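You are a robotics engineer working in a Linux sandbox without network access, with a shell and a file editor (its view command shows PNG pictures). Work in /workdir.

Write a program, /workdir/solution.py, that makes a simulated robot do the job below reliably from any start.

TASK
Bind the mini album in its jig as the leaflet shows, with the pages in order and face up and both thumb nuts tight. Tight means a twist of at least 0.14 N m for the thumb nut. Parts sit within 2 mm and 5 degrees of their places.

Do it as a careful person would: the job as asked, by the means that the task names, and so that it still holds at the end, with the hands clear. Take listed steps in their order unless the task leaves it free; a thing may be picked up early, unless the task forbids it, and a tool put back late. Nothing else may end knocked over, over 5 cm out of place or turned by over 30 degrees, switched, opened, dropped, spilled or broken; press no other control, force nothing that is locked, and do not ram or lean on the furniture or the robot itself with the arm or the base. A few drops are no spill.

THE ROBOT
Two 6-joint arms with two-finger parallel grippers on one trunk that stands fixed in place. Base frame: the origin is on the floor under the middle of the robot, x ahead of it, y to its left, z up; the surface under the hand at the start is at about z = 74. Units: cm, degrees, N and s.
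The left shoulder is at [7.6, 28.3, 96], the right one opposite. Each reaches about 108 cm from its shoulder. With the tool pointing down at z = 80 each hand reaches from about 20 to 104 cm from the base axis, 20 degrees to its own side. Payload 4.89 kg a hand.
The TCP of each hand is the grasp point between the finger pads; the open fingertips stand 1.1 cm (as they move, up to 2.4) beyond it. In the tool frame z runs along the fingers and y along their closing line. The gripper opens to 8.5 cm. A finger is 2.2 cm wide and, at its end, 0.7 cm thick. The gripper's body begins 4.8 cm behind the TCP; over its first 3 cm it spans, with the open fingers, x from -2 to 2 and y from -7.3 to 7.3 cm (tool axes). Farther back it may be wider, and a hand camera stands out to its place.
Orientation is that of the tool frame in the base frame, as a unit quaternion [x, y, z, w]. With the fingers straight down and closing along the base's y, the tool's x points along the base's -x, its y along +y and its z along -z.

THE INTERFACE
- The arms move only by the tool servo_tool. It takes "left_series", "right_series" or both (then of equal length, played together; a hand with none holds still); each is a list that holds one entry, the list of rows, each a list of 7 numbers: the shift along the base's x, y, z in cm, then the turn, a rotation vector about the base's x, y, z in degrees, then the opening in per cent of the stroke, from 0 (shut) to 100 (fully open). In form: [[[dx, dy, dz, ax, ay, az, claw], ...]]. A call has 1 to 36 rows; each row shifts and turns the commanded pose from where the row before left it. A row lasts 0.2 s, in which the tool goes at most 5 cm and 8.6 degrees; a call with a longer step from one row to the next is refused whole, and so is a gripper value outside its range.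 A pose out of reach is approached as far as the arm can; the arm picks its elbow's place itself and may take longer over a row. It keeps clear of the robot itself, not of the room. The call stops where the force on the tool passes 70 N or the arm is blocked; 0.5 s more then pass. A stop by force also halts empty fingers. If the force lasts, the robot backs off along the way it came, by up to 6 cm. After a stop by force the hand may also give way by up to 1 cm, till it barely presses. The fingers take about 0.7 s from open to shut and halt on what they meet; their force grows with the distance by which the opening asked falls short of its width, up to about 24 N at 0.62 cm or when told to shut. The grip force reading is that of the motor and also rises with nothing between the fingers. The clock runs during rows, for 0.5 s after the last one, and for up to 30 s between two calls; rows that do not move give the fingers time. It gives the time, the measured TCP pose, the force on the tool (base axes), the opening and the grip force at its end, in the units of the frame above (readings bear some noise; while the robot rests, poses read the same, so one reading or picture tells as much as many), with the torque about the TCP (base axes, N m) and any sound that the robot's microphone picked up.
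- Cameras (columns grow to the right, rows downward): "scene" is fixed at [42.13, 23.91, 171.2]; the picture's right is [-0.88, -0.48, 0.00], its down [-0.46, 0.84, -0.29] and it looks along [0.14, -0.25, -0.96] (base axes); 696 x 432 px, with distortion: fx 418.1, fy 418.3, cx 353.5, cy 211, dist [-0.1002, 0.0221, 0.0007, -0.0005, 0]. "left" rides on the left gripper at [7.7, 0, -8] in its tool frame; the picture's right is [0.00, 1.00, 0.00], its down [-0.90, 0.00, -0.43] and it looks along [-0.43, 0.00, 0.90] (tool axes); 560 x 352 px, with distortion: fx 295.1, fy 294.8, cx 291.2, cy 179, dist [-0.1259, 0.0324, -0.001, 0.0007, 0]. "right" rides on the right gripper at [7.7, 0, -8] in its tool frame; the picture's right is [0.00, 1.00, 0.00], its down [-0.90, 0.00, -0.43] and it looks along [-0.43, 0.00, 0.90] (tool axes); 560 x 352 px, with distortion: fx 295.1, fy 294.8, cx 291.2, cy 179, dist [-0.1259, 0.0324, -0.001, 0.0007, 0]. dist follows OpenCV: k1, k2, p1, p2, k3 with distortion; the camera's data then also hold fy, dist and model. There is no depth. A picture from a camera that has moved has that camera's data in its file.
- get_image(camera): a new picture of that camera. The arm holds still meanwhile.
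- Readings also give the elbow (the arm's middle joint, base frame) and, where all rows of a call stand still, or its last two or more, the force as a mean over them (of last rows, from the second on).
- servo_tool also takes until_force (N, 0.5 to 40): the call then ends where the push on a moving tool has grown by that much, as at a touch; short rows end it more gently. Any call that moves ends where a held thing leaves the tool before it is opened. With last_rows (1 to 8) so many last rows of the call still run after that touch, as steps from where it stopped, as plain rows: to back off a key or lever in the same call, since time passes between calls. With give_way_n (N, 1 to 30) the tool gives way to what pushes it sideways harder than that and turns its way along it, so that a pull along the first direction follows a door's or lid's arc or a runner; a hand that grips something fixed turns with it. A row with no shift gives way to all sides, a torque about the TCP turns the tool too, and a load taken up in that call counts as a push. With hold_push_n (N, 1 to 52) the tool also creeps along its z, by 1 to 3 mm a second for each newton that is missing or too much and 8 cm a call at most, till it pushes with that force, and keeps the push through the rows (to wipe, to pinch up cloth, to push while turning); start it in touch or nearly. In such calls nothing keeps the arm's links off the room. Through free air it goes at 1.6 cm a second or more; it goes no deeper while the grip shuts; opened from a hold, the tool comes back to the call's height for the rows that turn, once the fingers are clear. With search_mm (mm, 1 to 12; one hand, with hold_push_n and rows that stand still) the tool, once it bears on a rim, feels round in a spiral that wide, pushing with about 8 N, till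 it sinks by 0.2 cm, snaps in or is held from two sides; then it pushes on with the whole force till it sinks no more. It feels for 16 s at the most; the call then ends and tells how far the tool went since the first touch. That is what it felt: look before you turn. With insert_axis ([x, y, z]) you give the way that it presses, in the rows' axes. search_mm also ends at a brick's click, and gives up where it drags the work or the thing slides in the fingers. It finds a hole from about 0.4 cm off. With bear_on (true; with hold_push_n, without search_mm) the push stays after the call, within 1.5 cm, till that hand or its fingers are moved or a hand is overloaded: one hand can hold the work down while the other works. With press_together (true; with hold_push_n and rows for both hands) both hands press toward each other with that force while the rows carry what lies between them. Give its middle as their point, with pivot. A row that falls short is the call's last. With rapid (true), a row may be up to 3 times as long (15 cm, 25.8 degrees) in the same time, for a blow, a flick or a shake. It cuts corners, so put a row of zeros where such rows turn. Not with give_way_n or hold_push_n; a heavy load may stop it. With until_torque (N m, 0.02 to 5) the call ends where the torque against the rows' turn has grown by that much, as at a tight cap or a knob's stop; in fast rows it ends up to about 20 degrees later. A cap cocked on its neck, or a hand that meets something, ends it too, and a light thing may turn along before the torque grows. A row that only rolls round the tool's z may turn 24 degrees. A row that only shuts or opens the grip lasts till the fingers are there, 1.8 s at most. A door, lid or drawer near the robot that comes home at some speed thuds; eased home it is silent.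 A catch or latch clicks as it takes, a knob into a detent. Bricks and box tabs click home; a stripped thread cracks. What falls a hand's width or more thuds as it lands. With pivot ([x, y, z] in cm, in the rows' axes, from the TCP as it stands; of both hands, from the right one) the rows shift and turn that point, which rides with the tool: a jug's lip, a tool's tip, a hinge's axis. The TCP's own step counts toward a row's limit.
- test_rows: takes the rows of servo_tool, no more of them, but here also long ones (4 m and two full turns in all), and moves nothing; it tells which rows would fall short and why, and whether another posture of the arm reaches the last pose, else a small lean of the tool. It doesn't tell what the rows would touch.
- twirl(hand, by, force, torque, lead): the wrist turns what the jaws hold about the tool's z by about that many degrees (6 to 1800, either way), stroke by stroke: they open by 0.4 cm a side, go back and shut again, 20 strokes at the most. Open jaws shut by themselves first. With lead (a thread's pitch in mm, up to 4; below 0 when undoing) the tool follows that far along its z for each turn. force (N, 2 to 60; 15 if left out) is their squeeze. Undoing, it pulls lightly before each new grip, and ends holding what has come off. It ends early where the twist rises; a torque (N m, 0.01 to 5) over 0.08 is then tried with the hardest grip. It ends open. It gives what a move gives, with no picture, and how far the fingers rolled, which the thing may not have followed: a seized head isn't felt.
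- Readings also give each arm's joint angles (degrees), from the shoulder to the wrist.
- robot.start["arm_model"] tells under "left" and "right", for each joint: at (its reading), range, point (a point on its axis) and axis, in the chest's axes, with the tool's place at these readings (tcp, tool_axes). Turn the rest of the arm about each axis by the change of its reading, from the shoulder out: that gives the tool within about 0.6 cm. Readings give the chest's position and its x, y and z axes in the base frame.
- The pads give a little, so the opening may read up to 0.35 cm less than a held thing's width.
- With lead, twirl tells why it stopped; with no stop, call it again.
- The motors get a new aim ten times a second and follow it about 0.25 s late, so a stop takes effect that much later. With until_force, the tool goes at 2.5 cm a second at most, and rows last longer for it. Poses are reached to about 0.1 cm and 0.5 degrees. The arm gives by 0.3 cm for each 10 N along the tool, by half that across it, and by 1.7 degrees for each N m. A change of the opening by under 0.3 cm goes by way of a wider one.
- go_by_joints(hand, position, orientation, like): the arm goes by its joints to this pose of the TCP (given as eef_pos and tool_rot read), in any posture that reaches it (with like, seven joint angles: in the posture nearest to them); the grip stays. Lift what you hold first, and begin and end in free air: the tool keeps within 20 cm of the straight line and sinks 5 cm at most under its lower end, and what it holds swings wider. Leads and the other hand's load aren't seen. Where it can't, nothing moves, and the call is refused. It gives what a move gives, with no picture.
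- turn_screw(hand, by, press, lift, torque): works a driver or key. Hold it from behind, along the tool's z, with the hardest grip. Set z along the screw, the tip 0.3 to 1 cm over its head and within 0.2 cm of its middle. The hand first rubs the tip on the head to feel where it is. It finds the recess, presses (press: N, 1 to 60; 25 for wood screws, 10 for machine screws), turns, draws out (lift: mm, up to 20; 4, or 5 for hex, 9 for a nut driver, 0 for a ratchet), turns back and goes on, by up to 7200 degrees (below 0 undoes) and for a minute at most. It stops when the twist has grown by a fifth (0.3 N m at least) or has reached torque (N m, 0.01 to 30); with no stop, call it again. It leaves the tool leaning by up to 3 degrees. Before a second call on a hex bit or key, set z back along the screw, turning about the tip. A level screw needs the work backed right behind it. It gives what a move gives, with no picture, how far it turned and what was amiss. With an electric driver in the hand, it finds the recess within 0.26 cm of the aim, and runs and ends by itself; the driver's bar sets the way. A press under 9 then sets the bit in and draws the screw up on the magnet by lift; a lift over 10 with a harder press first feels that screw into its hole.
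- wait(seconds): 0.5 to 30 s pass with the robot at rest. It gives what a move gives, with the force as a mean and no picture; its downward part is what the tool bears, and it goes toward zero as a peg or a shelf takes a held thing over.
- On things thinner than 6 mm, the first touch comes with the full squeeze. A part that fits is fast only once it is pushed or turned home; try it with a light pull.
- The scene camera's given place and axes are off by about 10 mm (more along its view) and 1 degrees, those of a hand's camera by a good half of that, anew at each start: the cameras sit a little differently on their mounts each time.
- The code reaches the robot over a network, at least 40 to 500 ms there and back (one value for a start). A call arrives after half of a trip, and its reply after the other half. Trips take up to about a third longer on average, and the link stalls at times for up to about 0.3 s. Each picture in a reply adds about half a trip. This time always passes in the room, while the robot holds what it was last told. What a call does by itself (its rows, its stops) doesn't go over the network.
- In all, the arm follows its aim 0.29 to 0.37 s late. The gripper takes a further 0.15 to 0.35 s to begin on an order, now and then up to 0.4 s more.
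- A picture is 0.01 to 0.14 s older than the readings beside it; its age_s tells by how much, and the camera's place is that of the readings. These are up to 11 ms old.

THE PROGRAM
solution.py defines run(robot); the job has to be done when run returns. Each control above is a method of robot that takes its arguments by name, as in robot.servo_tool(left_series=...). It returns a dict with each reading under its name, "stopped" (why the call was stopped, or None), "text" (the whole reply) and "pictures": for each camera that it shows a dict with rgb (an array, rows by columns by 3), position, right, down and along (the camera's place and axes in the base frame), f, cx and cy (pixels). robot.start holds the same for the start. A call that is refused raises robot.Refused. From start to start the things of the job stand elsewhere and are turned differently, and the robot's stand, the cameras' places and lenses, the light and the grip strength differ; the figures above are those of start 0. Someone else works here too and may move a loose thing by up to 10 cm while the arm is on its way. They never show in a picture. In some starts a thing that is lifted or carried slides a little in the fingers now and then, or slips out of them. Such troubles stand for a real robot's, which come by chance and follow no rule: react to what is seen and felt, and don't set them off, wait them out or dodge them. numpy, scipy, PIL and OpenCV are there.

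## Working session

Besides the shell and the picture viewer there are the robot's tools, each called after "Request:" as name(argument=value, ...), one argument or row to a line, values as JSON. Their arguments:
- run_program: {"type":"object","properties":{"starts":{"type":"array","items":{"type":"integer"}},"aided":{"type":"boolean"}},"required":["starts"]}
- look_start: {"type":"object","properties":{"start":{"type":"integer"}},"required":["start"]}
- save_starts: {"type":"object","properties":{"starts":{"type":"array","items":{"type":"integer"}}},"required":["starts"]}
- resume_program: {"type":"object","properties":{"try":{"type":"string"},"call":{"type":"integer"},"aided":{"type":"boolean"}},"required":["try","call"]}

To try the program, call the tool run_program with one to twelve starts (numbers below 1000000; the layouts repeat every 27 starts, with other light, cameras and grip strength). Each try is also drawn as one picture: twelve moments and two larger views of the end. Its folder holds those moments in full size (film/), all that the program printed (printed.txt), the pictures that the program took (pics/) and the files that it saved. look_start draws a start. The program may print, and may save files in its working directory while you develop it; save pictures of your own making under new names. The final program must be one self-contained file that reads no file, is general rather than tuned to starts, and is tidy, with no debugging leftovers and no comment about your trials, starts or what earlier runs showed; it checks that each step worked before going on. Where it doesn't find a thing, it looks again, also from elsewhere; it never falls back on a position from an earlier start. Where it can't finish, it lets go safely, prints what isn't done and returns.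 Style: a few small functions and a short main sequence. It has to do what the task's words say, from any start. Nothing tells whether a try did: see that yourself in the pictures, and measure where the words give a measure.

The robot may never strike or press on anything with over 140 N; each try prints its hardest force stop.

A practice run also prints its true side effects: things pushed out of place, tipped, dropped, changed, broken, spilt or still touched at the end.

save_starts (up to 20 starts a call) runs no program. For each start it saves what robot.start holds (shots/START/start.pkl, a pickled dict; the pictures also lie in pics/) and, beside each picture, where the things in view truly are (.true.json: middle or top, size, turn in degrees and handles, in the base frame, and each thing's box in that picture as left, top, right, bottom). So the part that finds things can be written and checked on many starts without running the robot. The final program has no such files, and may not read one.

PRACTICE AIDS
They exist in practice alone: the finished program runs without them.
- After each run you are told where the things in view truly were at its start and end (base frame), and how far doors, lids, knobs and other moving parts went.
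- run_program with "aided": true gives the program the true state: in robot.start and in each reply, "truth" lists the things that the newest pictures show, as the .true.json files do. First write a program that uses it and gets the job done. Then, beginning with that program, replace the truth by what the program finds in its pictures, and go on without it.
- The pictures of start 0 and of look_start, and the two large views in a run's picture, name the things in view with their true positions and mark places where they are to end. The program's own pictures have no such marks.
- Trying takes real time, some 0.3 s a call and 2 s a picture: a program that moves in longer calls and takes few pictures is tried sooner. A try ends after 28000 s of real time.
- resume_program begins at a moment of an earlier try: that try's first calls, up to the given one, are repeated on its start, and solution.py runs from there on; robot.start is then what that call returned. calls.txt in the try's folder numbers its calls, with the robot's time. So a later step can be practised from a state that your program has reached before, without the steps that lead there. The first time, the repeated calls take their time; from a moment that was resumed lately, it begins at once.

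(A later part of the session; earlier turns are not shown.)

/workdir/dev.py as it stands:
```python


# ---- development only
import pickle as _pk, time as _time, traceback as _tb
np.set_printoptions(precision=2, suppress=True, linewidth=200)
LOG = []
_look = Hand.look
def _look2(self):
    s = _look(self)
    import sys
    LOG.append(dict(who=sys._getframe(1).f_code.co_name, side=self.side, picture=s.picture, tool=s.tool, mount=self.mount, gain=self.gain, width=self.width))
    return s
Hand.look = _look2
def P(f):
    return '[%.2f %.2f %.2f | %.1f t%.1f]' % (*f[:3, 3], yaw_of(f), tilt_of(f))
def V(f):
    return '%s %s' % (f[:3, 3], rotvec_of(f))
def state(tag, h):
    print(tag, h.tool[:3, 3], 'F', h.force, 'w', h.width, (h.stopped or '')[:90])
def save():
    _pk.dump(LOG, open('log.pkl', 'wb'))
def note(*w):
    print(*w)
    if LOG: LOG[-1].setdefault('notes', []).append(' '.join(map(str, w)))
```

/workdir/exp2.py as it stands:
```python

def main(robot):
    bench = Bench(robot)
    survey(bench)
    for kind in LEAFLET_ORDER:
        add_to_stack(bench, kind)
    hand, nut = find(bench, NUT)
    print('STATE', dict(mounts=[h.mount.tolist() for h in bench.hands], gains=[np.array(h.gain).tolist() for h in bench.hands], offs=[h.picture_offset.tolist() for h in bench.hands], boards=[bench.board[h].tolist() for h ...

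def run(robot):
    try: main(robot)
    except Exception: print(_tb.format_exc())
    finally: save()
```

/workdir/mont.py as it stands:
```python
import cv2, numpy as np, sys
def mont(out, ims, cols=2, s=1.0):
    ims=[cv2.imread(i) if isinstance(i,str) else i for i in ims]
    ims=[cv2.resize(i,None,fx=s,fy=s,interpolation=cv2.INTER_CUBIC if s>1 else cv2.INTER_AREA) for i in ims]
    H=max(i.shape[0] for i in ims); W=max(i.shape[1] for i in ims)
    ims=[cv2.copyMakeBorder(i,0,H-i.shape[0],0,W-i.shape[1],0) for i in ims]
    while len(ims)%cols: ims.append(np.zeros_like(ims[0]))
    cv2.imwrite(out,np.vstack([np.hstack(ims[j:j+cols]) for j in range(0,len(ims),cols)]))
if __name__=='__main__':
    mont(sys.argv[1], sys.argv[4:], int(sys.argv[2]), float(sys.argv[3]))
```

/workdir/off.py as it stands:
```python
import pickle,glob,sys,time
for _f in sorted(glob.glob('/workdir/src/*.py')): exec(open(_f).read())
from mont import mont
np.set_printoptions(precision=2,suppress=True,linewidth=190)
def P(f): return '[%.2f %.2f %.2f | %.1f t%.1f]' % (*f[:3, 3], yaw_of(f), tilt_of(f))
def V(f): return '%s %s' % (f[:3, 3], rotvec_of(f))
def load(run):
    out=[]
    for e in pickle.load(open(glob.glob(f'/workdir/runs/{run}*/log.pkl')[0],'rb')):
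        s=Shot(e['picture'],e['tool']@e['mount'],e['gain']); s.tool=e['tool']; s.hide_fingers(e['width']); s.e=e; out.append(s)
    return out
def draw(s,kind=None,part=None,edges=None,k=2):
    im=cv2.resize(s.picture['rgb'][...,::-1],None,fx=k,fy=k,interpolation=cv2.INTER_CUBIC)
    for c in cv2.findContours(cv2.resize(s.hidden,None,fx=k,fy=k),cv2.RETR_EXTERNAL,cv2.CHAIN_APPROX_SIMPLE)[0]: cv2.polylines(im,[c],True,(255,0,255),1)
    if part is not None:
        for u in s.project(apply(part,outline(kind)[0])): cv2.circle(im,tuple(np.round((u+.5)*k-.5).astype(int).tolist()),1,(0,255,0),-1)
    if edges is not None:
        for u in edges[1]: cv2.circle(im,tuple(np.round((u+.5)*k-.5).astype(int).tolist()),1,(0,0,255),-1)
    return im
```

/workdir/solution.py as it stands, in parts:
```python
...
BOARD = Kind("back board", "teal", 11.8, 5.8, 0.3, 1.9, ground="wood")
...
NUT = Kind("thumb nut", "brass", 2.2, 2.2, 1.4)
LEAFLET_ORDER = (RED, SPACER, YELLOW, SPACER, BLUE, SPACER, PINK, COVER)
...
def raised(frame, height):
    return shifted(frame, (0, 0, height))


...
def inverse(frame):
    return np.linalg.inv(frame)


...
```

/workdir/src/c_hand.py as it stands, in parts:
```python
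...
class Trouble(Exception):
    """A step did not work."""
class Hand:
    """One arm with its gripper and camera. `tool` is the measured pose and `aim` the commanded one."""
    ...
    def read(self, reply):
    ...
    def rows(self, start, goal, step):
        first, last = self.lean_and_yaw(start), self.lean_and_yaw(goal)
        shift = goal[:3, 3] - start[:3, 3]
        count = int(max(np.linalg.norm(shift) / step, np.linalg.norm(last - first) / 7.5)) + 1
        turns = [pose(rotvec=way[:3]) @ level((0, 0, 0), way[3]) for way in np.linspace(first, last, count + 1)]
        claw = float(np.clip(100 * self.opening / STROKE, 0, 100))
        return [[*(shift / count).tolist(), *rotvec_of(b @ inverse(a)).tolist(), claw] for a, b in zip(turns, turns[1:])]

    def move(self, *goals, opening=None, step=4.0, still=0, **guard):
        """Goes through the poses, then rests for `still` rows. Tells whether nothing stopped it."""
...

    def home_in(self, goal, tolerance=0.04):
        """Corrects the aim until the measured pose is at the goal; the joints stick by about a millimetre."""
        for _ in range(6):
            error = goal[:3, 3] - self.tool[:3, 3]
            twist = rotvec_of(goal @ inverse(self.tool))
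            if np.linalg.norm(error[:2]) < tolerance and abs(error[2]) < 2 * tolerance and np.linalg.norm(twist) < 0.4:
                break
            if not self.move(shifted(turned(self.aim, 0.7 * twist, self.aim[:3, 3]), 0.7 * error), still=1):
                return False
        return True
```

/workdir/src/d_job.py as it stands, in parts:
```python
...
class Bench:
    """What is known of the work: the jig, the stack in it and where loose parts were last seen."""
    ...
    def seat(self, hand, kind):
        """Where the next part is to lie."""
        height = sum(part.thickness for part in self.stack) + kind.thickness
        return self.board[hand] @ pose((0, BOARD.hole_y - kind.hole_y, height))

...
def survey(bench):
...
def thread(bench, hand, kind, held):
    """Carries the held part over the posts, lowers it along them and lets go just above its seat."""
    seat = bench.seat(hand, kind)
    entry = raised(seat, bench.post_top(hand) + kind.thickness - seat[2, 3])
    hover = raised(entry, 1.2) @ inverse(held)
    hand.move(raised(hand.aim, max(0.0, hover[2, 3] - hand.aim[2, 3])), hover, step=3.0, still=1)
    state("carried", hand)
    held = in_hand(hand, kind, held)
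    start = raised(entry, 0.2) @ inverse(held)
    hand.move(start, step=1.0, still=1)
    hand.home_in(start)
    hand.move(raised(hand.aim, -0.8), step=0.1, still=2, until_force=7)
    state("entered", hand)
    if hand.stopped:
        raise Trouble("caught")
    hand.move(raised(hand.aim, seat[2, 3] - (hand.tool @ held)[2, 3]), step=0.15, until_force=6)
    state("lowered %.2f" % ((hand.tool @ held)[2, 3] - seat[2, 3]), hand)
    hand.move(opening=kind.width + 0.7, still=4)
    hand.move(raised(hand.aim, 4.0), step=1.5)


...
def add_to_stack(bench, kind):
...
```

Request:
run_program(
  starts=[0,26],
)

```text
start 0: the program ran to its end; ended at 166 s after 104 calls; force stops 0; side effects: none; picture: runs/007_start0/film.png
truly, at the start (base frame, cm): album page middle [54.5, -22.5, 75.4], turned -83.0 degrees; spacer strip middle [75.6, 15.8, 75.3], turned -106.0 degrees; album page middle [68.6, 17.9, 75.4], turned -106.0 degrees; spacer strip middle [71.9, -20.2, 75.3], turned -83.0 degrees; album page middle [52.5, 22.7, 75.4], turned -106.0 degrees; spacer strip middle [77.1, -19.5, 75.3], turned -83.0 degrees; album page middle [60.6, 20.3, 75.3], turned -106.0 degrees; album cover middle [63.4, -21.3, 75.3], turned -83.0 degrees; thumb nut middle [84.6, 25.1, 74.7], turned 131.0 degrees; thumb nut middle [79.4, -4.0, 74.7], turned -101.0 degrees; ribbed rest middle [65.4, -21.0, 74.6], turned -83.0 degrees; album back board middle [66.1, -2.0, 76.8], turned -90.0 degrees; ribbed rest middle [63.3, 19.5, 74.6], turned -106.0 degrees
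truly, at the end (base frame, cm): album page middle [63.0, -2.1, 75.7], turned -90.0 degrees; spacer strip middle [75.6, 15.8, 75.3], turned -106.0 degrees; album page middle [68.6, 17.9, 75.4], turned -106.0 degrees; spacer strip middle [71.9, -20.2, 75.3], turned -83.0 degrees; album page middle [52.5, 22.7, 75.4], turned -106.0 degrees; spacer strip middle [77.1, -19.5, 75.3], turned -83.0 degrees; album page middle [60.6, 20.3, 75.3], turned -106.0 degrees; album cover middle [63.4, -21.3, 75.3], turned -83.0 degrees; thumb nut middle [84.6, 25.1, 74.7], turned 131.0 degrees; thumb nut middle [79.4, -4.0, 74.7], turned -101.0 degrees; album back board middle [67.2, -2.2, 77.2], turned -90.0 degrees; ribbed rest middle [63.3, 19.5, 74.6], turned -106.0 degrees; ribbed rest middle [65.4, -21.0, 74.6], turned -83.0 degrees; house roof middle [68.7, -65.5, 77.9], turned -90.0 degrees; clock tower middle [56.7, -69.0, 76.0], turned -90.0 degrees; leaflet middle [100.6, -2.1, 87.1], turned -90.0 degrees
mount left [0.25 0.37 0.06] [ 0.05 -0.01 -0.82] [66.08 -2.03 75.52 | -90.0 t0.0] 0.1
mount right [-0.04  0.01  0.33] [ 0.3  -0.12  0.4 ] [66.10 -2.02 75.53 | -90.0 t0.0] 0.1
red page [57.85 -22.27 75.40 | 95.0 t0.0]
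spacer strip [62.83 -13.78 75.40 | 10.0 t0.0] [66.33 7.22 75.40 | 0.0 t0.0] [71.58 -17.78 75.40 | 100.0 t0.0] [71.85 -20.27 75.40 | 95.0 t0.0] [75.58 15.97 75.40 | 75.0 t0.0] [77.08 -19.03 75.40 | 95.0 t0.0]
yellow page [68.58 17.72 75.40 | -105.0 t0.0]
blue page
pink page [60.58 20.22 75.40 | 75.0 t0.0]
cover [63.35 -21.27 75.40 | -85.0 t0.0]
thumb nut [78.83 -4.03 75.40 | 0.0 t0.0] [84.33 24.72 75.40 | 0.0 t0.0]
look red page 0.95 [54.51 -22.42 75.43 | -82.7 t0.0] 1.0
lean 0 0
down [ 54.62 -22.39  76.9 ] F [ 0.1 -1.   0.3] w 6.62 
grip [ 54.62 -22.38  76.92] F [-0.05  0.24  0.23] w 5.2 
held [0.01 0.1  0.04] [ 0.19 -0.23 -0.72] 0.88 [0.04 0.   1.45] 5.2
carried [66.25 -1.96 81.44] F [0.3 0.8 0.5] w 5.2 
held [ 0. -0.  0.] [ 0.1  -0.02  0.03] 0.92 [0.04 0.   1.45] 5.2
entered [66.18 -2.05 79.44] F [-0.07  0.03 -0.07] w 5.2 
lowered 1.92 [66.22 -2.05 79.1 ] F [ 0.1 -0.2  1.5] w 5.2 stopped in row 7 (right hand): the force on the tool changed by as much as was asked; the 
seated [0.04 0.33 0.12] [-2.57  0.13 -0.05] 0.69
look red page 0.59 [66.49 -1.95 75.99 | -90.1 t0.5] 0.7
lean 0 0
down [66.4  -1.93 77.37] F [ 0.2 -1.3  0.5] w 6.56 
grip [66.34 -1.9  77.65] F [-2.9  -1.63  6.08] w 4.88 
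held [-0.08  0.05  0.11] [6.11 0.1  0.29] 0.59 [-0.04 -0.2   1.55] 4.84
carried [66.11 -1.94 81.28] F [ 0.   0.  -0.9] w 0.49 
TROUBLE the red page is not between the fingers
seated [0.11 0.   0.31] [1.4  2.05 0.63] 0.09
Traceback (most recent call last):
  File "solution.py", line 837, in run
    try: main(robot)
         ~~~~^^^^^^^
  File "solution.py", line 832, in main
    add_to_stack(bench, kind)
    ~~~~~~~~~~~~^^^^^^^^^^^^^
  File "solution.py", line 791, in add_to_stack
    hand, part = find(bench, kind)
                 ~~~~^^^^^^^^^^^^^
  File "solution.py", line 701, in find
    raise Trouble(f"no loose {kind.name} was found")
<run_path>.Trouble: no loose red page was found

start 26: the program ran to its end; ended at 263 s after 156 calls; force stops 0; side effects: al blue is still touched; picture: runs/007_start26/film.png
truly, at the start (base frame, cm): album page middle [80.1, -22.9, 75.4], turned -91.0 degrees; spacer strip middle [97.7, 24.9, 75.3], turned -101.0 degrees; album page middle [90.5, 26.3, 75.4], turned -101.0 degrees; spacer strip middle [97.6, -23.1, 75.3], turned -91.0 degrees; album page middle [74.0, 29.4, 75.4], turned -101.0 degrees; spacer strip middle [102.9, -23.2, 75.3], turned -91.0 degrees; album page middle [82.3, 27.8, 75.3], turned -101.0 degrees; album cover middle [89.1, -23.0, 75.3], turned -91.0 degrees; thumb nut middle [76.3, -5.3, 74.7], turned -129.0 degrees; thumb nut middle [71.2, -0.6, 74.7], turned -32.0 degrees; ribbed rest middle [85.1, 27.3, 74.6], turned -101.0 degrees; album back board middle [86.1, 3.0, 76.8], turned -90.0 degrees
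truly, at the end (base frame, cm): album page middle [86.2, 3.0, 75.7], turned -91.0 degrees; spacer strip middle [88.0, 3.0, 75.9], turned -90.0 degrees; album page middle [86.3, 2.9, 76.2], turned -89.0 degrees; spacer strip middle [88.0, 3.0, 76.4], turned -90.0 degrees; album page middle [86.1, 3.0, 78.6], turned -90.0 degrees; spacer strip middle [102.9, -23.2, 75.3], turned -91.0 degrees; album page middle [82.3, 27.8, 75.3], turned -101.0 degrees; album cover middle [89.1, -23.0, 75.3], turned -91.0 degrees; thumb nut middle [76.3, -5.3, 74.7], turned -129.0 degrees; thumb nut middle [71.2, -0.6, 74.7], turned -32.0 degrees; album back board middle [86.1, 3.0, 76.8], turned -90.0 degrees; ribbed rest middle [85.1, 27.3, 74.6], turned -101.0 degrees; ribbed rest middle [91.1, -23.1, 74.6], turned -91.0 degrees; leaflet middle [120.9, -2.8, 87.1], turned -93.0 degrees; clock tower middle [76.7, -64.0, 76.0], turned -90.0 degrees
 [ 0.4 -0.6 -0.4] w 1.5 
held [ 0.    0.   -0.02] [-0.3  -0.21 -0.04] 0.87 [0.08 0.03 1.78] 1.5
entered [87.83  2.87 79.85] F [ 0.15  0.07 -0.07] w 1.46 
lowered 0.71 [87.86  2.96 78.41] F [-0.1 -0.2  2.2] w 1.46 stopped in row 15 (left hand): the force on the tool changed by as much as was asked; the 
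seated [ 0.02 -0.09 -0.09] [ 0.4  -1.84  0.14] 0.76
look yellow page 0.93 [90.49 26.17 75.38 | -100.5 t0.0] 0.97
lean 0 0
down [90.46 26.06 76.88] F [-0.5  0.7 -0.2] w 6.65 
grip [90.46 26.07 76.89] F [-0.11 -0.09  0.07] w 5.19 
held [-0.07  0.01  0.08] [ 0.33 -0.24  0.03] 0.9 [0.17 0.01 1.43] 5.19
carried [86.12  2.86 81.  ] F [-0.5 -0.2  0.1] w 5.19 
held [ 0.01  0.   -0.01] [-0.03  0.02 -0.01] 0.84 [0.16 0.01 1.44] 5.19
entered [86.18  2.82 79.46] F [ 0.26 -0.03 -0.29] w 5.19 
lowered 0.16 [86.13  2.81 77.72] F [ 1.1 -0.1  4.1] w 5.19 
seated [-0.03 -0.04  0.2 ] [0.07 0.35 0.11] 0.95
look spacer strip 0.96 [97.61 -23.14 75.45 | -90.5 t0.0] 0.94
lean 4 10
down [ 97.7  -23.63  77.23] F [ 0.7  0.  -0.2] w 2.93 
grip [ 97.71 -23.62  77.22] F [-0.14 -0.14  0.22] w 1.51 
held [ 0.04  0.22 -0.02] [0.74 0.28 0.44] 0.78 [-0.13  0.01  1.84] 1.51
carried [88.09  2.51 81.65] F [-0.3 -0.7 -0.2] w 1.51 
held [-0.01  0.01 -0.01] [ 0.43  0.07 -0.13] 0.77 [-0.14  0.    1.86] 1.51
entered [87.88  2.47 79.97] F [0.   0.06 0.08] w 1.51 
lowered 1.24 [87.99  2.48 79.44] F [0.  1.1 1.8] w 1.51 stopped in row 7 (right hand): the force on the tool changed by as much as was asked; the 
seated [0.08 0.01 0.16] [ 1.65  0.84 -0.43] 0.78
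look blue page 0.94 [74.00 29.29 75.37 | -100.5 t0.0] 1.0
lean 0 0
down [73.93 29.07 76.65] F [-0.2  0.1 -0.4] w 6.62 
grip [73.93 29.05 76.65] F [0.   0.22 0.09] w 5.18 
held [-0.07 -0.01  0.07] [-0.16  0.02  0.04] 0.84 [0.31 0.01 1.21] 5.18
carried [86.04  2.52 80.84] F [-0.4  0.3  0.2] w 5.18 
held [ 0.01  0.   -0.02] [-0.13 -0.11 -0.04] 0.84 [0.3  0.02 1.23] 5.18
entered [86.07  2.64 79.85] F [-0.2  0.   1. ] w 5.18 stopped in row 8 (left hand): the force on the tool changed by as much as was asked; the c
TROUBLE caught
Traceback (most recent call last):
  File "solution.py", line 837, in run
    try: main(robot)
         ~~~~^^^^^^^
  File "solution.py", line 832, in main
    add_to_stack(bench, kind)
    ~~~~~~~~~~~~^^^^^^^^^^^^^
  File "solution.py", line 794, in add_to_stack
    thread(bench, hand, kind, held)
    ~~~~~~^^^^^^^^^^^^^^^^^^^^^^^^^
  File "solution.py", line 773, in thread
    raise Trouble("caught")
<run_path>.Trouble: caught
```

```bash
cd /workdir && head -30 runs/007_start26/printed.txt; cat runs/007_start0/calls.txt | sed -n 45,75p | cut -c1-260
```

```text
mount left [ 0.13  0.4  -0.36] [-0.08  0.44 -0.44] [86.09 2.99 75.47 | -89.9 t0.0] 0.12
mount right [-0.29 -0.22 -0.41] [ 0.08 -0.02 -1.03] [86.08 2.98 75.50 | -89.9 t0.0] 0.1
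red page [80.08 -23.02 75.40 | -90.0 t0.0]
spacer strip [86.34 12.24 75.40 | 0.0 t0.0] [97.34 24.24 75.40 | 80.0 t0.0] [97.58 -23.27 75.40 | 90.0 t0.0] [103.08 -21.52 75.40 | 90.0 t0.0]
yellow page [90.59 26.49 75.40 | -100.0 t0.0]
blue page
pink page [82.34 27.74 75.40 | 80.0 t0.0]
cover [89.08 -23.02 75.40 | -90.0 t0.0]
thumb nut [76.58 -5.27 75.40 | 0.0 t0.0]
look red page 0.95 [80.10 -22.92 75.40 | -90.5 t0.0] 0.95
lean 0 2
down [ 80.02 -22.93  76.86] F [ 0.9 -0.4  0.1] w 6.64 
grip [ 80.03 -22.93  76.89] F [-0.05 -0.02  0.1 ] w 5.2 
held [ 0.03 -0.09  0.06] [ 0.04  0.16 -0.1 ] 0.88 [0.07 0.01 1.43] 5.2
carried [85.94  3.15 81.13] F [0.3 0.2 0. ] w 5.2 
held [0.03 0.   0.01] [0.15 0.1  0.01] 0.88 [0.09 0.01 1.42] 5.2
entered [86.07  3.03 79.38] F [0.65 0.05 0.07] w 5.2 
lowered 2.01 [86.08  3.   79.13] F [0.3 0.  0.1] w 5.2 stopped in row 5 (right hand): the force on the tool changed by as much as was asked; the 
seated [-0.01 -0.    0.08] [-0.48  0.35 -0.55] 0.86
look spacer strip 0.93 [97.69 24.93 75.42 | -100.5 t0.0] 0.97
lean 4 0
down [97.65 24.84 77.16] F [-1.   0.7  0.2] w 2.94 
grip [97.65 24.84 77.18] F [ 0.15 -0.05  0.21] w 1.5 
held [-0.01  0.12 -0.  ] [ 0.99 -0.11  0.67] 0.85 [0.09 0.03 1.76] 1.5
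carried [88.03  2.74 81.49] F [ 0.4 -0.6 -0.4] w 1.5 
held [ 0.    0.   -0.02] [-0.3  -0.21 -0.04] 0.87 [0.08 0.03 1.78] 1.5
entered [87.83  2.87 79.85] F [ 0.15  0.07 -0.07] w 1.46 
lowered 0.71 [87.86  2.96 78.41] F [-0.1 -0.2  2.2] w 1.46 stopped in row 15 (left hand): the force on the tool changed by as much as was asked; the 
seated [ 0.02 -0.09 -0.09] [ 0.4  -1.84  0.14] 0.76
look yellow page 0.93 [90.49 26.17 75.38 | -100.5 t0.0] 0.97
45 71.8 s servo_tool
46 74.1 s servo_tool
47 76.0 s servo_tool
48 76.0 s get_image
49 78.8 s servo_tool
50 78.9 s get_image
51 80.2 s servo_tool
52 81.3 s servo_tool
53 82.4 s servo_tool
54 83.4 s servo_tool
55 84.5 s servo_tool
56 85.6 s servo_tool
57 86.7 s servo_tool
58 89.3 s servo_tool
59 91.2 s servo_tool
60 92.9 s servo_tool
61 94.2 s servo_tool
62 96.1 s servo_tool
63 96.1 s get_image
64 99.7 s servo_tool
65 99.7 s get_image
66 103.7 s servo_tool
67 103.8 s get_image
68 105.3 s servo_tool
69 107.1 s servo_tool
70 109.4 s servo_tool
71 111.3 s servo_tool
72 111.4 s get_image
73 112.7 s servo_tool
74 114.2 s servo_tool
75 114.2 s get_image
```

View /workdir/runs/007_start0/film.png

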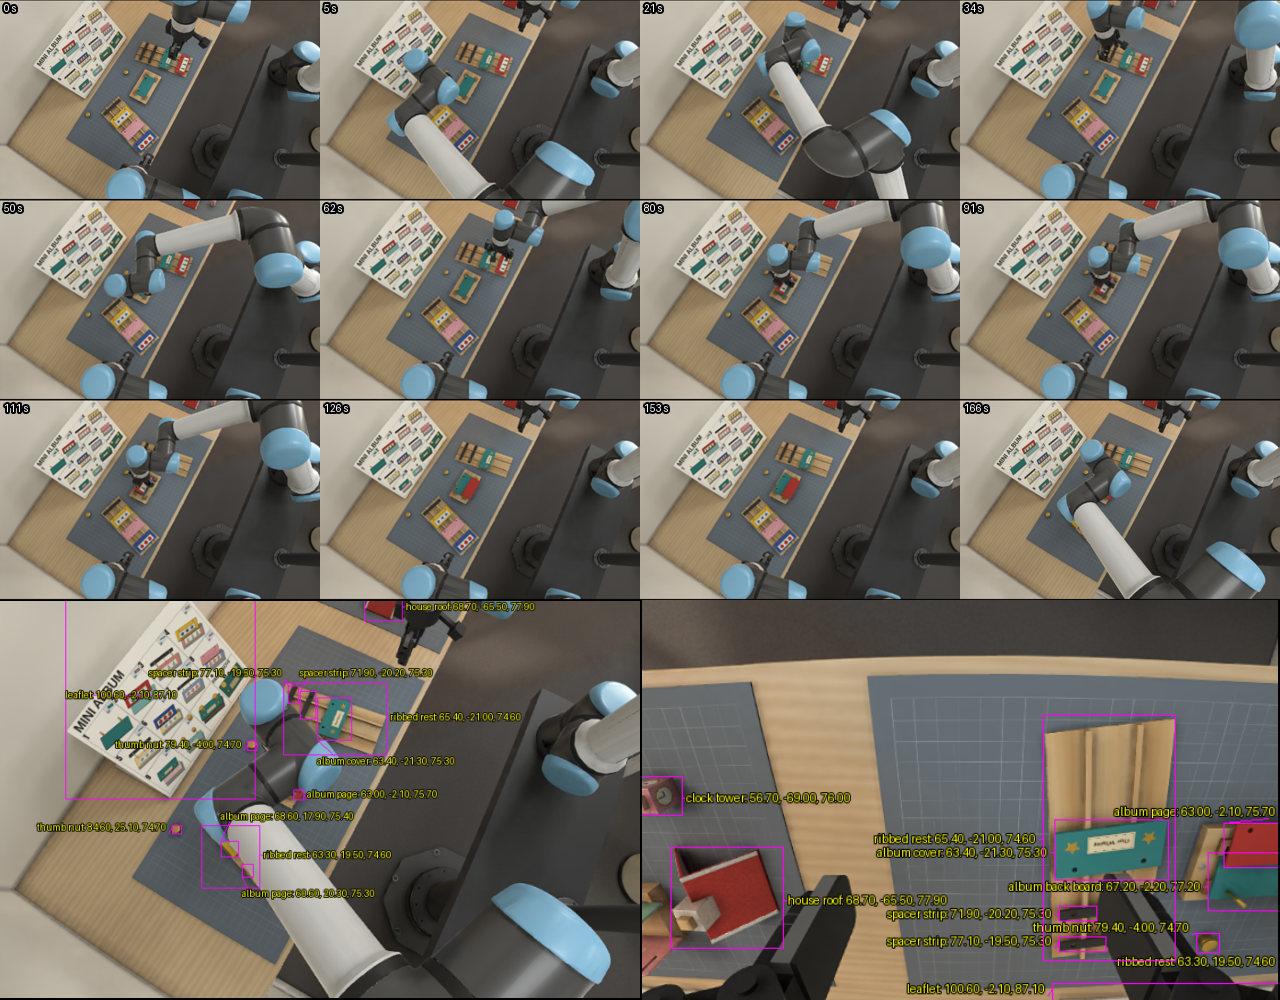

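```bash
cd /workdir && cat > /tmp/a.py <<'E'
exec(open('off.py').read())
L=load('007_start0')
for i,s in enumerate(L): print(i,s.e['who'],s.e['side'],s.e.get('notes',[''])[0][:80])
idx=[i for i,s in enumerate(L) if s.e['who'] in('is_seated','close_look','in_hand')]
ims=[cv2.resize(L[i].picture['rgb'][...,::-1],None,fx=1.5,fy=1.5,interpolation=cv2.INTER_CUBIC) for i in idx[2:6]]
cv2.imwrite('my/a.png',np.vstack([np.hstack(ims[:2]),np.hstack(ims[2:])]))
E
python3 /tmp/a.py
```

```text
0 measure_jig left 
1 measure_jig left 
2 measure_jig left 
3 measure_jig left 
4 measure_jig left 
5 measure_jig left 
6 measure_jig left 
7 measure_jig left mount left [0.25 0.37 0.06] [ 0.05 -0.01 -0.82] [66.08 -2.03 75.52 | -90.0 t0.0]
8 overview left 
9 measure_jig right 
10 measure_jig right 
11 measure_jig right 
12 measure_jig right 
13 measure_jig right 
14 measure_jig right 
15 measure_jig right 
16 measure_jig right mount right [-0.04  0.01  0.33] [ 0.3  -0.12  0.4 ] [66.10 -2.02 75.53 | -90.0 t
17 overview right red page [57.85 -22.27 75.40 | 95.0 t0.0]
18 close_look right 
19 close_look right look red page 0.95 [54.51 -22.42 75.43 | -82.7 t0.0] 1.0
20 in_hand right held [0.01 0.1  0.04] [ 0.19 -0.23 -0.72] 0.88 [0.04 0.   1.45] 5.2
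21 in_hand right held [ 0. -0.  0.] [ 0.1  -0.02  0.03] 0.92 [0.04 0.   1.45] 5.2
22 is_seated right seated [0.04 0.33 0.12] [-2.57  0.13 -0.05] 0.69
23 overview right 
24 close_look right look red page 0.59 [66.49 -1.95 75.99 | -90.1 t0.5] 0.7
25 in_hand right held [-0.08  0.05  0.11] [6.11 0.1  0.29] 0.59 [-0.04 -0.2   1.55] 4.84
26 is_seated right seated [0.11 0.   0.31] [1.4  2.05 0.63] 0.09
27 overview right 
28 overview left 
29 overview right 
30 overview left 
31 overview right 
32 overview left 
33 overview right 
34 overview left 
35 overview right 
36 overview left 
```

View /workdir/my/a.png

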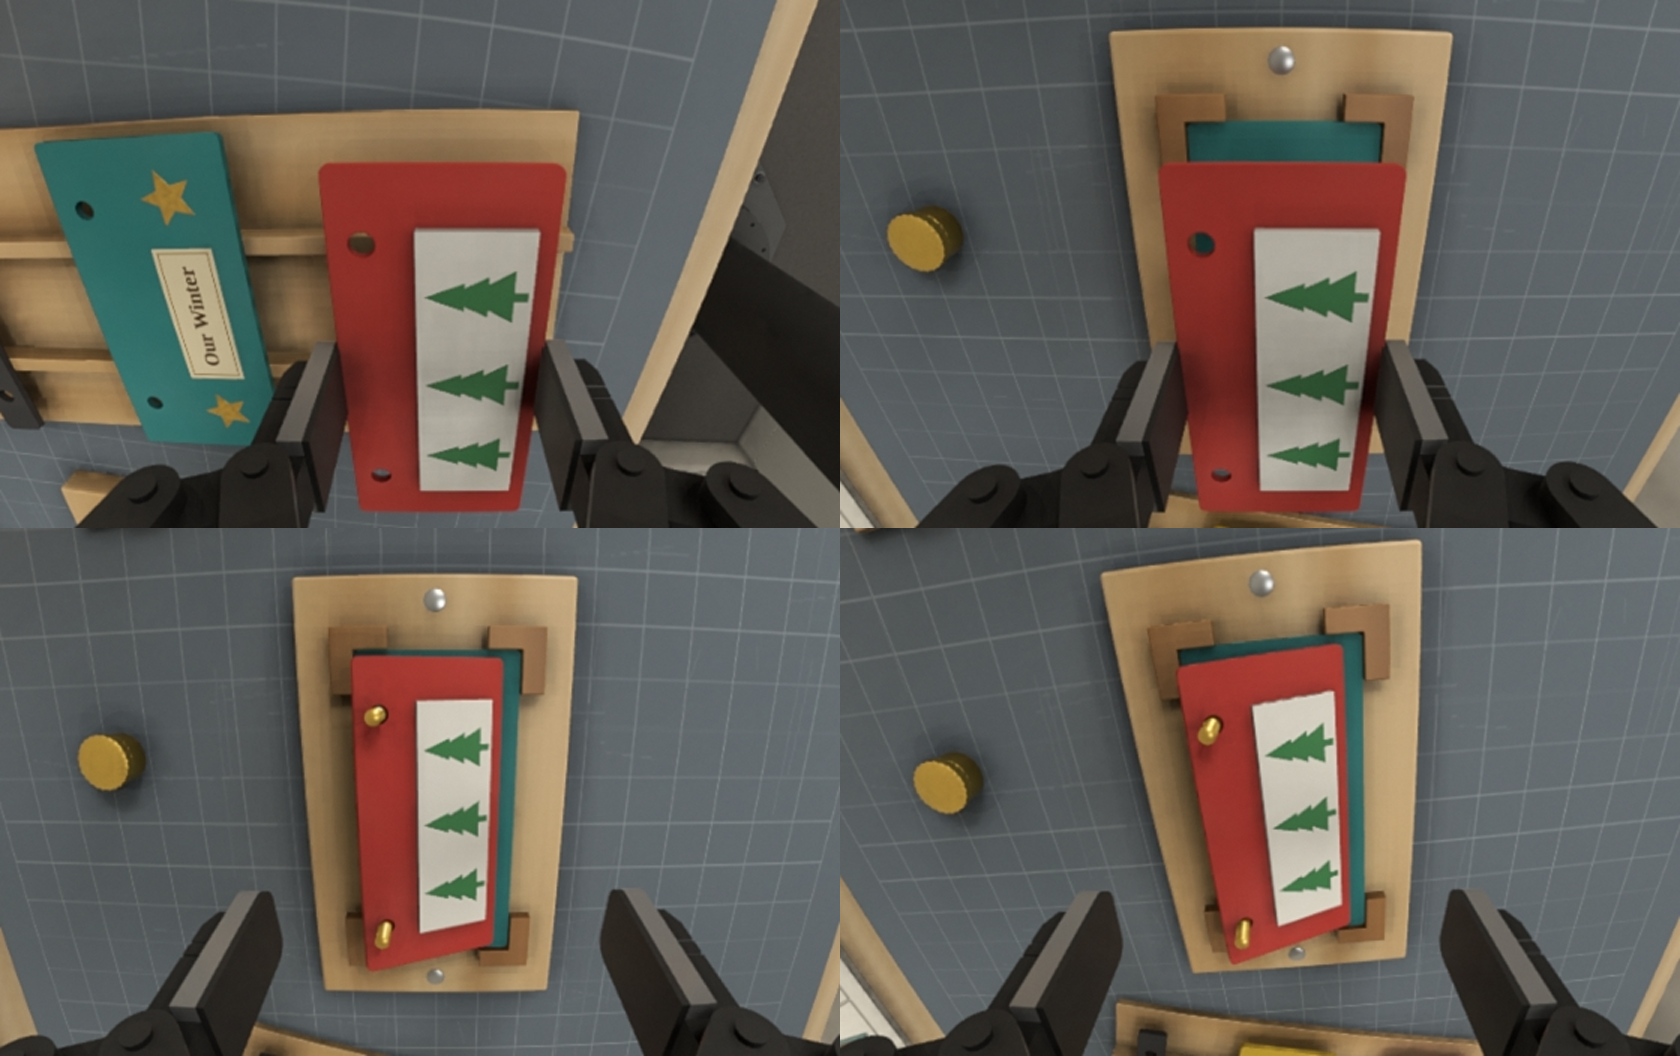

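```bash
cd /workdir && cat > exp3.py <<'E'
import numpy as np, os
np.set_printoptions(precision=2, suppress=True, linewidth=200)
def run(robot):
    print(os.getcwd(), os.path.exists('/workdir/runs/007_start0/log.pkl'))
    print(robot.start['text'])
    for i in range(14):
        r = robot.servo_tool(right_series=[[[0,0,-0.15,0,0,0,0]]+[[0,0,0,0,0,0,0]]*3])
        print(i, r['right_eef_pos'], r.get('right_mean force'), r['right_wrist_torque'], r['right_width'], r['stopped'])
        if r['right_mean force'][2] > 12: break
    r = robot.servo_tool(right_series=[[[0,0,0.15,0,0,0,0]]*13+[[0,0,0,0,0,0,0]]*3])
    print('up', r['right_eef_pos'], r.get('right_mean force'))
    r = robot.servo_tool(right_series=[[[0,0,-0.15,0,0,0,0]]*13], until_force=6)
    print(r['text'])
    robot.get_image(camera='right')
E
cp exp3.py solution.py
```

```text
(no output)
```

Request:
resume_program(
  try="007_start0",
  call=58,
)

```text
start 0: the program ran to its end; ended at 117 s after 17 calls; force stops 0; side effects: al back is still touched; al red is still touched; picture: runs/008_start0/film.png
truly, at the start (base frame, cm): album page middle [54.5, -22.5, 75.4], turned -83.0 degrees; spacer strip middle [75.6, 15.8, 75.3], turned -106.0 degrees; album page middle [68.6, 17.9, 75.4], turned -106.0 degrees; spacer strip middle [71.9, -20.2, 75.3], turned -83.0 degrees; album page middle [52.5, 22.7, 75.4], turned -106.0 degrees; spacer strip middle [77.1, -19.5, 75.3], turned -83.0 degrees; album page middle [60.6, 20.3, 75.3], turned -106.0 degrees; album cover middle [63.4, -21.3, 75.3], turned -83.0 degrees; thumb nut middle [84.6, 25.1, 74.7], turned 131.0 degrees; thumb nut middle [79.4, -4.0, 74.7], turned -101.0 degrees; ribbed rest middle [65.4, -21.0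, 74.6], turned -83.0 degrees; album back board middle [66.1, -2.0, 76.8], turned -90.0 degrees; ribbed rest middle [63.3, 19.5, 74.6], turned -106.0 degrees
truly, at the end (base frame, cm): album page middle [66.1, -2.0, 76.2], turned -90.0 degrees; spacer strip middle [75.6, 15.8, 75.3], turned -106.0 degrees; album page middle [68.6, 17.9, 75.4], turned -106.0 degrees; spacer strip middle [71.9, -20.2, 75.3], turned -83.0 degrees; album page middle [52.5, 22.7, 75.4], turned -106.0 degrees; spacer strip middle [77.1, -19.5, 75.3], turned -83.0 degrees; album page middle [60.6, 20.3, 75.3], turned -106.0 degrees; album cover middle [63.4, -21.3, 75.3], turned -83.0 degrees; thumb nut middle [84.6, 25.1, 74.7], turned 131.0 degrees; thumb nut middle [79.4, -4.0, 74.7], turned -101.0 degrees; album back board middle [66.1, -2.0, 76.8], turned -90.0 degrees; ribbed rest middle [65.4, -21.0, 74.6], turned -83.0 degrees; ribbed rest middle [63.3, 19.5, 74.6], turned -106.0 degrees; leaflet middle [100.6, -2.1, 87.1], turned -90.0 degrees

right_eef_pos: [66.17, -2.06, 79.44]
right_tool_rot: [0.71, -0.704, -0.007, -0.002]
right_force: [-0.5, -0.4, 1.6]
right_mean force: [-0.09, 0.16, -0.19]
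right_wrist_torque: [0.02, -0.01, 0.0]
right_width: 5.17
right_grasp_force: 23.8
right_joint angles: [22.6, 43.6, 0.0, 82.6, 126.1, 89.2, -67.9]
right_elbow: [32.64, -30.1, 126.81]
right joints allow a turn about the tool's z of: [240.0, -100.0]
chest position: [-0.0, 0.01, 96.0]
chest axes: [[1.0, 0.0, 0.0], [0.0, 1.0, 0.0], [0.0, 0.0, 1.0]]
0 [66.2, -2.05, 79.33] [0.14, -0.11, -0.51] [0.0, -0.01, -0.02] 5.17 None
1 [66.16, -2.05, 79.16] [-0.16, -0.14, -0.11] [-0.03, -0.04, 0.0] 5.17 None
2 [66.18, -2.04, 79.13] [-0.28, -0.09, 3.27] [-0.08, -0.07, -0.02] 5.17 None
3 [66.21, -2.03, 79.11] [-1.57, -0.65, 5.95] [-0.14, -0.06, -0.01] 5.17 None
4 [66.22, -2.03, 79.09] [-0.21, 0.1, 7.45] [-0.07, -0.11, -0.02] 5.17 None
5 [66.23, -2.03, 78.99] [-1.3, -0.65, 9.96] [-0.08, -0.19, -0.03] 5.17 None
6 [66.17, -2.07, 78.37] [0.3, 0.5, 0.12] [0.01, 0.03, 0.0] 5.17 None
7 [66.26, -2.03, 78.23] [0.14, 0.05, -0.13] [-0.01, 0.02, 0.0] 5.17 None
8 [66.2, -1.95, 78.05] [-0.09, 0.27, -0.18] [-0.02, 0.0, -0.01] 5.17 None
9 [66.27, -2.01, 77.95] [-0.17, 0.22, -0.25] [0.01, 0.03, 0.01] 5.17 None
10 [66.25, -2.03, 77.75] [0.06, -0.24, -0.33] [0.0, -0.03, -0.01] 5.17 None
11 [66.25, -2.04, 77.65] [0.23, -0.03, 0.07] [0.03, 0.0, 0.0] 5.17 None
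12 [66.24, -2.03, 77.57] [-0.3, -0.1, 2.25] [-0.04, -0.07, 0.0] 5.17 None
13 [66.25, -2.03, 77.56] [-0.73, -0.4, 4.17] [-0.07, 0.0, 0.0] 5.17 None
up [66.13, -1.97, 79.34] [0.03, -0.29, -0.13]
t: 117.2
left_eef_pos: [51.9, 35.92, 96.93]
left_tool_rot: [0.002, 1.0, -0.001, 0.0]
left_force: [-0.1, -0.6, 0.4]
left_wrist_torque: [0.02, 0.02, -0.02]
left_width: 8.48
left_grasp_force: 0.0
left_joint angles: [-9.4, -1.1, 0.0, 117.4, 116.3, 89.9, -9.5]
left_elbow: [5.28, 41.03, 138.56]
right_eef_pos: [66.13, -1.99, 77.57]
right_tool_rot: [0.71, -0.705, -0.006, -0.002]
right_force: [0.9, -0.1, 1.2]
right_wrist_torque: [0.0, -0.03, -0.04]
right_width: 5.17
right_grasp_force: 23.5
right_joint angles: [22.7, 45.1, 0.0, 83.0, 128.0, 89.3, -67.7]
right_elbow: [33.44, -29.82, 125.81]
right joints allow a turn about the tool's z of: [240.0, -100.0]
chest position: [-0.0, 0.01, 96.0]
chest axes: [[1.0, 0.0, 0.0], [0.0, 1.0, 0.0], [0.0, 0.0, 1.0]]
stopped in row 13 (right hand): the force on the tool changed by as much as was asked; the commanded pose now lies on the row's line, as far along as the tool got
```

```bash
cd /workdir && head -3 runs/008_start0/printed.txt; tail -3 runs/007_start26/calls.txt; cat > exp3.py <<'E'
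import numpy as np, os
np.set_printoptions(precision=2, suppress=True, linewidth=200)
def run(robot):
    s = 'left' if robot.start['left_width'] < 6 else 'right'
    print(robot.start['t'], robot.start[s+'_eef_pos'])
    robot.get_image(camera=s)
    for i in range(3):
        r = robot.servo_tool(**{s+'_series':[[[0,0,0,0,0,0,0]]*3]}, hold_push_n=7, search_mm=3)
        print(r['t'], r[s+'_eef_pos'], r.get(s+'_mean force'), r[s+'_force'], r[s+'_wrist_torque'], r[s+'_width'], r['stopped'])
        print(r['text'].split('chest axes')[1][60:], [k for k in r if not k.startswith(('left','right','chest'))])
        robot.get_image(camera=s)
E
cp exp3.py solution.py
```

```text
/workdir/runs/008_start0 True
t: 89.3
left_eef_pos: [51.9, 35.92, 96.93]
154 259.5 s servo_tool
155 260.6 s servo_tool
156 262.8 s servo_tool
```

Request:
resume_program(
  try="007_start0",
  call=59,
)

```text
start 0: the program ran to its end; ended at 108 s after 7 calls; force stops 0; side effects: al back is still touched; al red is still touched; picture: runs/009_start0/film.png
truly, at the start (base frame, cm): album page middle [54.5, -22.5, 75.4], turned -83.0 degrees; spacer strip middle [75.6, 15.8, 75.3], turned -106.0 degrees; album page middle [68.6, 17.9, 75.4], turned -106.0 degrees; spacer strip middle [71.9, -20.2, 75.3], turned -83.0 degrees; album page middle [52.5, 22.7, 75.4], turned -106.0 degrees; spacer strip middle [77.1, -19.5, 75.3], turned -83.0 degrees; album page middle [60.6, 20.3, 75.3], turned -106.0 degrees; album cover middle [63.4, -21.3, 75.3], turned -83.0 degrees; thumb nut middle [84.6, 25.1, 74.7], turned 131.0 degrees; thumb nut middle [79.4, -4.0, 74.7], turned -101.0 degrees; ribbed rest middle [65.4, -21.0, 74.6], turned -83.0 degrees; album back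 board middle [66.1, -2.0, 76.8], turned -90.0 degrees; ribbed rest middle [63.3, 19.5, 74.6], turned -106.0 degrees
truly, at the end (base frame, cm): album page middle [66.3, -1.9, 76.1], turned -90.0 degrees; spacer strip middle [75.6, 15.8, 75.3], turned -106.0 degrees; album page middle [68.6, 17.9, 75.4], turned -106.0 degrees; spacer strip middle [71.9, -20.2, 75.3], turned -83.0 degrees; album page middle [52.5, 22.7, 75.4], turned -106.0 degrees; spacer strip middle [77.1, -19.5, 75.3], turned -83.0 degrees; album page middle [60.6, 20.3, 75.3], turned -106.0 degrees; thumb nut middle [84.6, 25.1, 74.7], turned 131.0 degrees; thumb nut middle [79.4, -4.0, 74.7], turned -101.0 degrees; album back board middle [66.1, -2.0, 76.8], turned -90.0 degrees; ribbed rest middle [65.4, -21.0, 74.6], turned -83.0 degrees; ribbed rest middle [63.3, 19.5, 74.6], turned -106.0 degrees; leaflet middle [100.6, -2.1, 87.1], turned -90.0 degrees
91.2 [66.21, -2.04, 79.11]
96.4 [66.15, -1.87, 77.57] [-0.41, -0.5, 4.84] [0.6, -0.6, 0.3] [0.02, -0.02, -0.03] 5.19 stopped in row 3 (right hand): it sank and bears again, or is held from two sides; the commanded pose is now the measured one
d in row 3 (right hand): it sank and bears again, or is held from two sides; the commanded pose is now the measured one ['stopped', 'text', 't', 'the right tool went since the first touch', 'stopped in row 3 (right hand)', 'pictures']
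102.7 [66.29, -1.98, 77.57] [-0.05, -0.71, 6.65] [-1.3, -0.5, 1.1] [0.0, -0.05, 0.06] 5.19 stopped in row 3 (right hand): it sank and bears again, or is held from two sides; the commanded pose is now the measured one

stopped in row 3 (right hand): it sank and bears again, or is held from two sides; the commanded pose is now the measured one ['stopped', 'text', 't', 'the right tool went since the first touch', 'stopped in row 3 (right hand)', 'pictures']
108.3 [66.24, -1.83, 77.57] [-1.93, -0.34, 6.56] [-0.7, -1.1, 1.3] [0.0, -0.01, -0.06] 5.19 stopped in row 3 (right hand): it sank and bears again, or is held from two sides; the commanded pose is now the measured one

stopped in row 3 (right hand): it sank and bears again, or is held from two sides; the commanded pose is now the measured one ['stopped', 'text', 't', 'the right tool went since the first touch', 'stopped in row 3 (right hand)', 'pictures']
```

Request:
resume_program(
  try="007_start26",
  call=156,
)

```text
start 26: the program ran to its end; ended at 290 s after 7 calls; force stops 0; side effects: al yellow is still touched; al blue is still touched; picture: runs/010_start26/film.png
truly, at the start (base frame, cm): album page middle [80.1, -22.9, 75.4], turned -91.0 degrees; spacer strip middle [97.7, 24.9, 75.3], turned -101.0 degrees; album page middle [90.5, 26.3, 75.4], turned -101.0 degrees; spacer strip middle [97.6, -23.1, 75.3], turned -91.0 degrees; album page middle [74.0, 29.4, 75.4], turned -101.0 degrees; spacer strip middle [102.9, -23.2, 75.3], turned -91.0 degrees; album page middle [82.3, 27.8, 75.3], turned -101.0 degrees; album cover middle [89.1, -23.0, 75.3], turned -91.0 degrees; thumb nut middle [76.3, -5.3, 74.7], turned -129.0 degrees; thumb nut middle [71.2, -0.6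, 74.7], turned -32.0 degrees; ribbed rest middle [85.1, 27.3, 74.6], turned -101.0 degrees; album back board middle [86.1, 3.0, 76.8], turned -90.0 degrees
truly, at the end (base frame, cm): album page middle [86.2, 3.0, 75.7], turned -91.0 degrees; spacer strip middle [87.9, 3.0, 75.8], turned -90.0 degrees; album page middle [86.2, 3.0, 76.2], turned -90.0 degrees; spacer strip middle [87.9, 3.0, 76.3], turned -90.0 degrees; album page middle [86.2, 3.1, 76.9], turned -91.0 degrees; spacer strip middle [102.9, -23.2, 75.3], turned -91.0 degrees; album page middle [82.3, 27.8, 75.3], turned -101.0 degrees; album cover middle [89.1, -23.0, 75.3], turned -91.0 degrees; thumb nut middle [76.3, -5.3, 74.7], turned -129.0 degrees; thumb nut middle [71.2, -0.6, 74.7], turned -32.0 degrees; album back board middle [86.1, 3.0, 76.8], turned -90.0 degrees; ribbed rest middle [85.1, 27.3, 74.6], turned -101.0 degrees; ribbed rest middle [91.1, -23.1, 74.6], turned -91.0 degrees; leaflet middle [120.9, -2.8, 87.1], turned -93.0 degrees; clock tower middle [76.7, -64.0, 76.0], turned -90.0 degrees
262.8 [86.08, 2.63, 79.82]
266.9 [86.11, 2.76, 78.16] [-1.03, 0.09, 3.44] [-1.2, 0.3, 2.6] [-0.01, -0.05, 0.0] 5.22 stopped in row 3 (left hand): it sank and bears again, or is held from two sides; the commanded pose is now the measured one

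stopped in row 3 (left hand): it sank and bears again, or is held from two sides; the commanded pose is now the measured one ['stopped', 'text', 't', 'the left tool went since the first touch', 'stopped in row 3 (left hand)', 'pictures']
272.4 [86.23, 2.66, 78.18] [-0.03, -0.13, 6.47] [-2.5, 0.7, 1.1] [0.01, -0.01, -0.01] 5.22 stopped in row 3 (left hand): it sank and bears again, or is held from two sides; the commanded pose is now the measured one
, 1.0]]
stopped in row 3 (left hand): it sank and bears again, or is held from two sides; the commanded pose is now the measured one ['stopped', 'text', 't', 'the left tool went since the first touch', 'stopped in row 3 (left hand)', 'pictures']
289.8 [86.11, 2.76, 78.12] [0.39, -0.33, 5.54] [3.6, -0.1, 5.0] [-0.11, -0.15, 0.3] 5.22 None
 ['stopped', 'text', 't', 'the left tool went since the first touch', 'pictures']
```

```bash
cd /workdir && df -h . | tail -1 && python3 - <<'E'
import re
p='src/c_hand.py'; s=open(p).read()
s=s.replace('''    def home_in(self''','''    def feel_down(self, force):
        """Feels round in a small spiral until what the hand holds sinks, then pushes it down as far as it goes."""
        rest = [self.rows(self.aim, self.aim, 1.0) * 3]
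        self.read(self.robot.servo_tool(**{self.side + "_series": rest}, hold_push_n=force, search_mm=3,
                                        insert_axis=[0, 0, -1]))
        self.aim = self.tool

    def home_in(self''')
open(p,'w').write(s)
p='src/d_job.py'; s=open(p).read()
a=s.index('    hand.move(raised(hand.aim, -0.8), step=0.1'); b=s.index('    hand.move(opening=kind.width + 0.7')
s=s[:a]+'''    def gap():
        return (hand.tool @ held)[2, 3] - seat[2, 3]

    hand.move(raised(hand.aim, -gap()), step=0.2, until_force=4)
    state("lowered %.2f" % gap(), hand)
    for _ in range(4):
        if gap() < 0.75:
            break
        hand.feel_down(7)
        state("felt %.2f" % gap(), hand)
    if gap() > 1.0:
        raise Trouble("caught")
    hand.move(raised(seat, gap() + 0.1) @ inverse(held), still=1)
'''+s[b:]
open(p,'w').write(s)
s=open('dev.py').read()
s+='''
CALLS = [0]
SNAPS = {}
class Counted:
    def __init__(self, robot): self._r = robot; self.start = robot.start; self.Refused = robot.Refused
    def __getattr__(self, name):
        f = getattr(self._r, name)
        def call(**kw):
            CALLS[0] += 1
            return f(**kw)
        return call
def mark(bench, label):
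    ix = {h: i for i, h in enumerate(bench.hands)}
    d = dict(hands=[{k: v for k, v in vars(h).items() if k != 'robot'} for h in bench.hands],
             board={ix[h]: b for h, b in bench.board.items()}, busy=ix.get(bench.busy),
             stack=[k.name for k in bench.stack], seen={k.name: list(v) for k, v in bench.seen.items()},
             rest={k: v for k, v in vars(bench).items() if k not in ('robot', 'hands', 'board', 'busy', 'stack', 'seen')})
    SNAPS[CALLS[0]] = _pk.dumps(d)
    print('MARK', CALLS[0], label)
def restore(robot, run, call):
    d = _pk.loads(_pk.load(open(f'/workdir/runs/{run}/snaps.pkl', 'rb'))[call])
    CALLS[0] = call
    kinds = {k.name: k for k in (*LEAFLET_ORDER, NUT, BOARD)}
    bench = Bench.__new__(Bench); bench.robot = robot; bench.hands = []
    for v in d['hands']:
        h = Hand.__new__(Hand); vars(h).update(v); h.robot = robot; bench.hands.append(h)
    bench.board = {bench.hands[i]: b for i, b in d['board'].items()}
    bench.busy = None if d['busy'] is None else bench.hands[d['busy']]
    bench.stack = [kinds[n] for n in d['stack']]; bench.seen = {kinds[n]: v for n, v in d['seen'].items()}
    vars(bench).update(d['rest'])
    return bench
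def run(robot):
    try: main(Counted(robot))
    except Exception: print(_tb.format_exc())
    finally:
        save(); _pk.dump(SNAPS, open('snaps.pkl', 'wb'))
'''
open('dev.py','w').write(s)
open('exp2.py','w').write('''
def main(robot):
    bench = Bench(robot)
    survey(bench)
    for kind in LEAFLET_ORDER:
        mark(bench, kind.name)
        add_to_stack(bench, kind)
    mark(bench, 'nuts')
''')
E
cat src/*.py dev.py exp2.py > solution.py
```

```text
/dev/vda        252G  1.7G   80G   3% /
```

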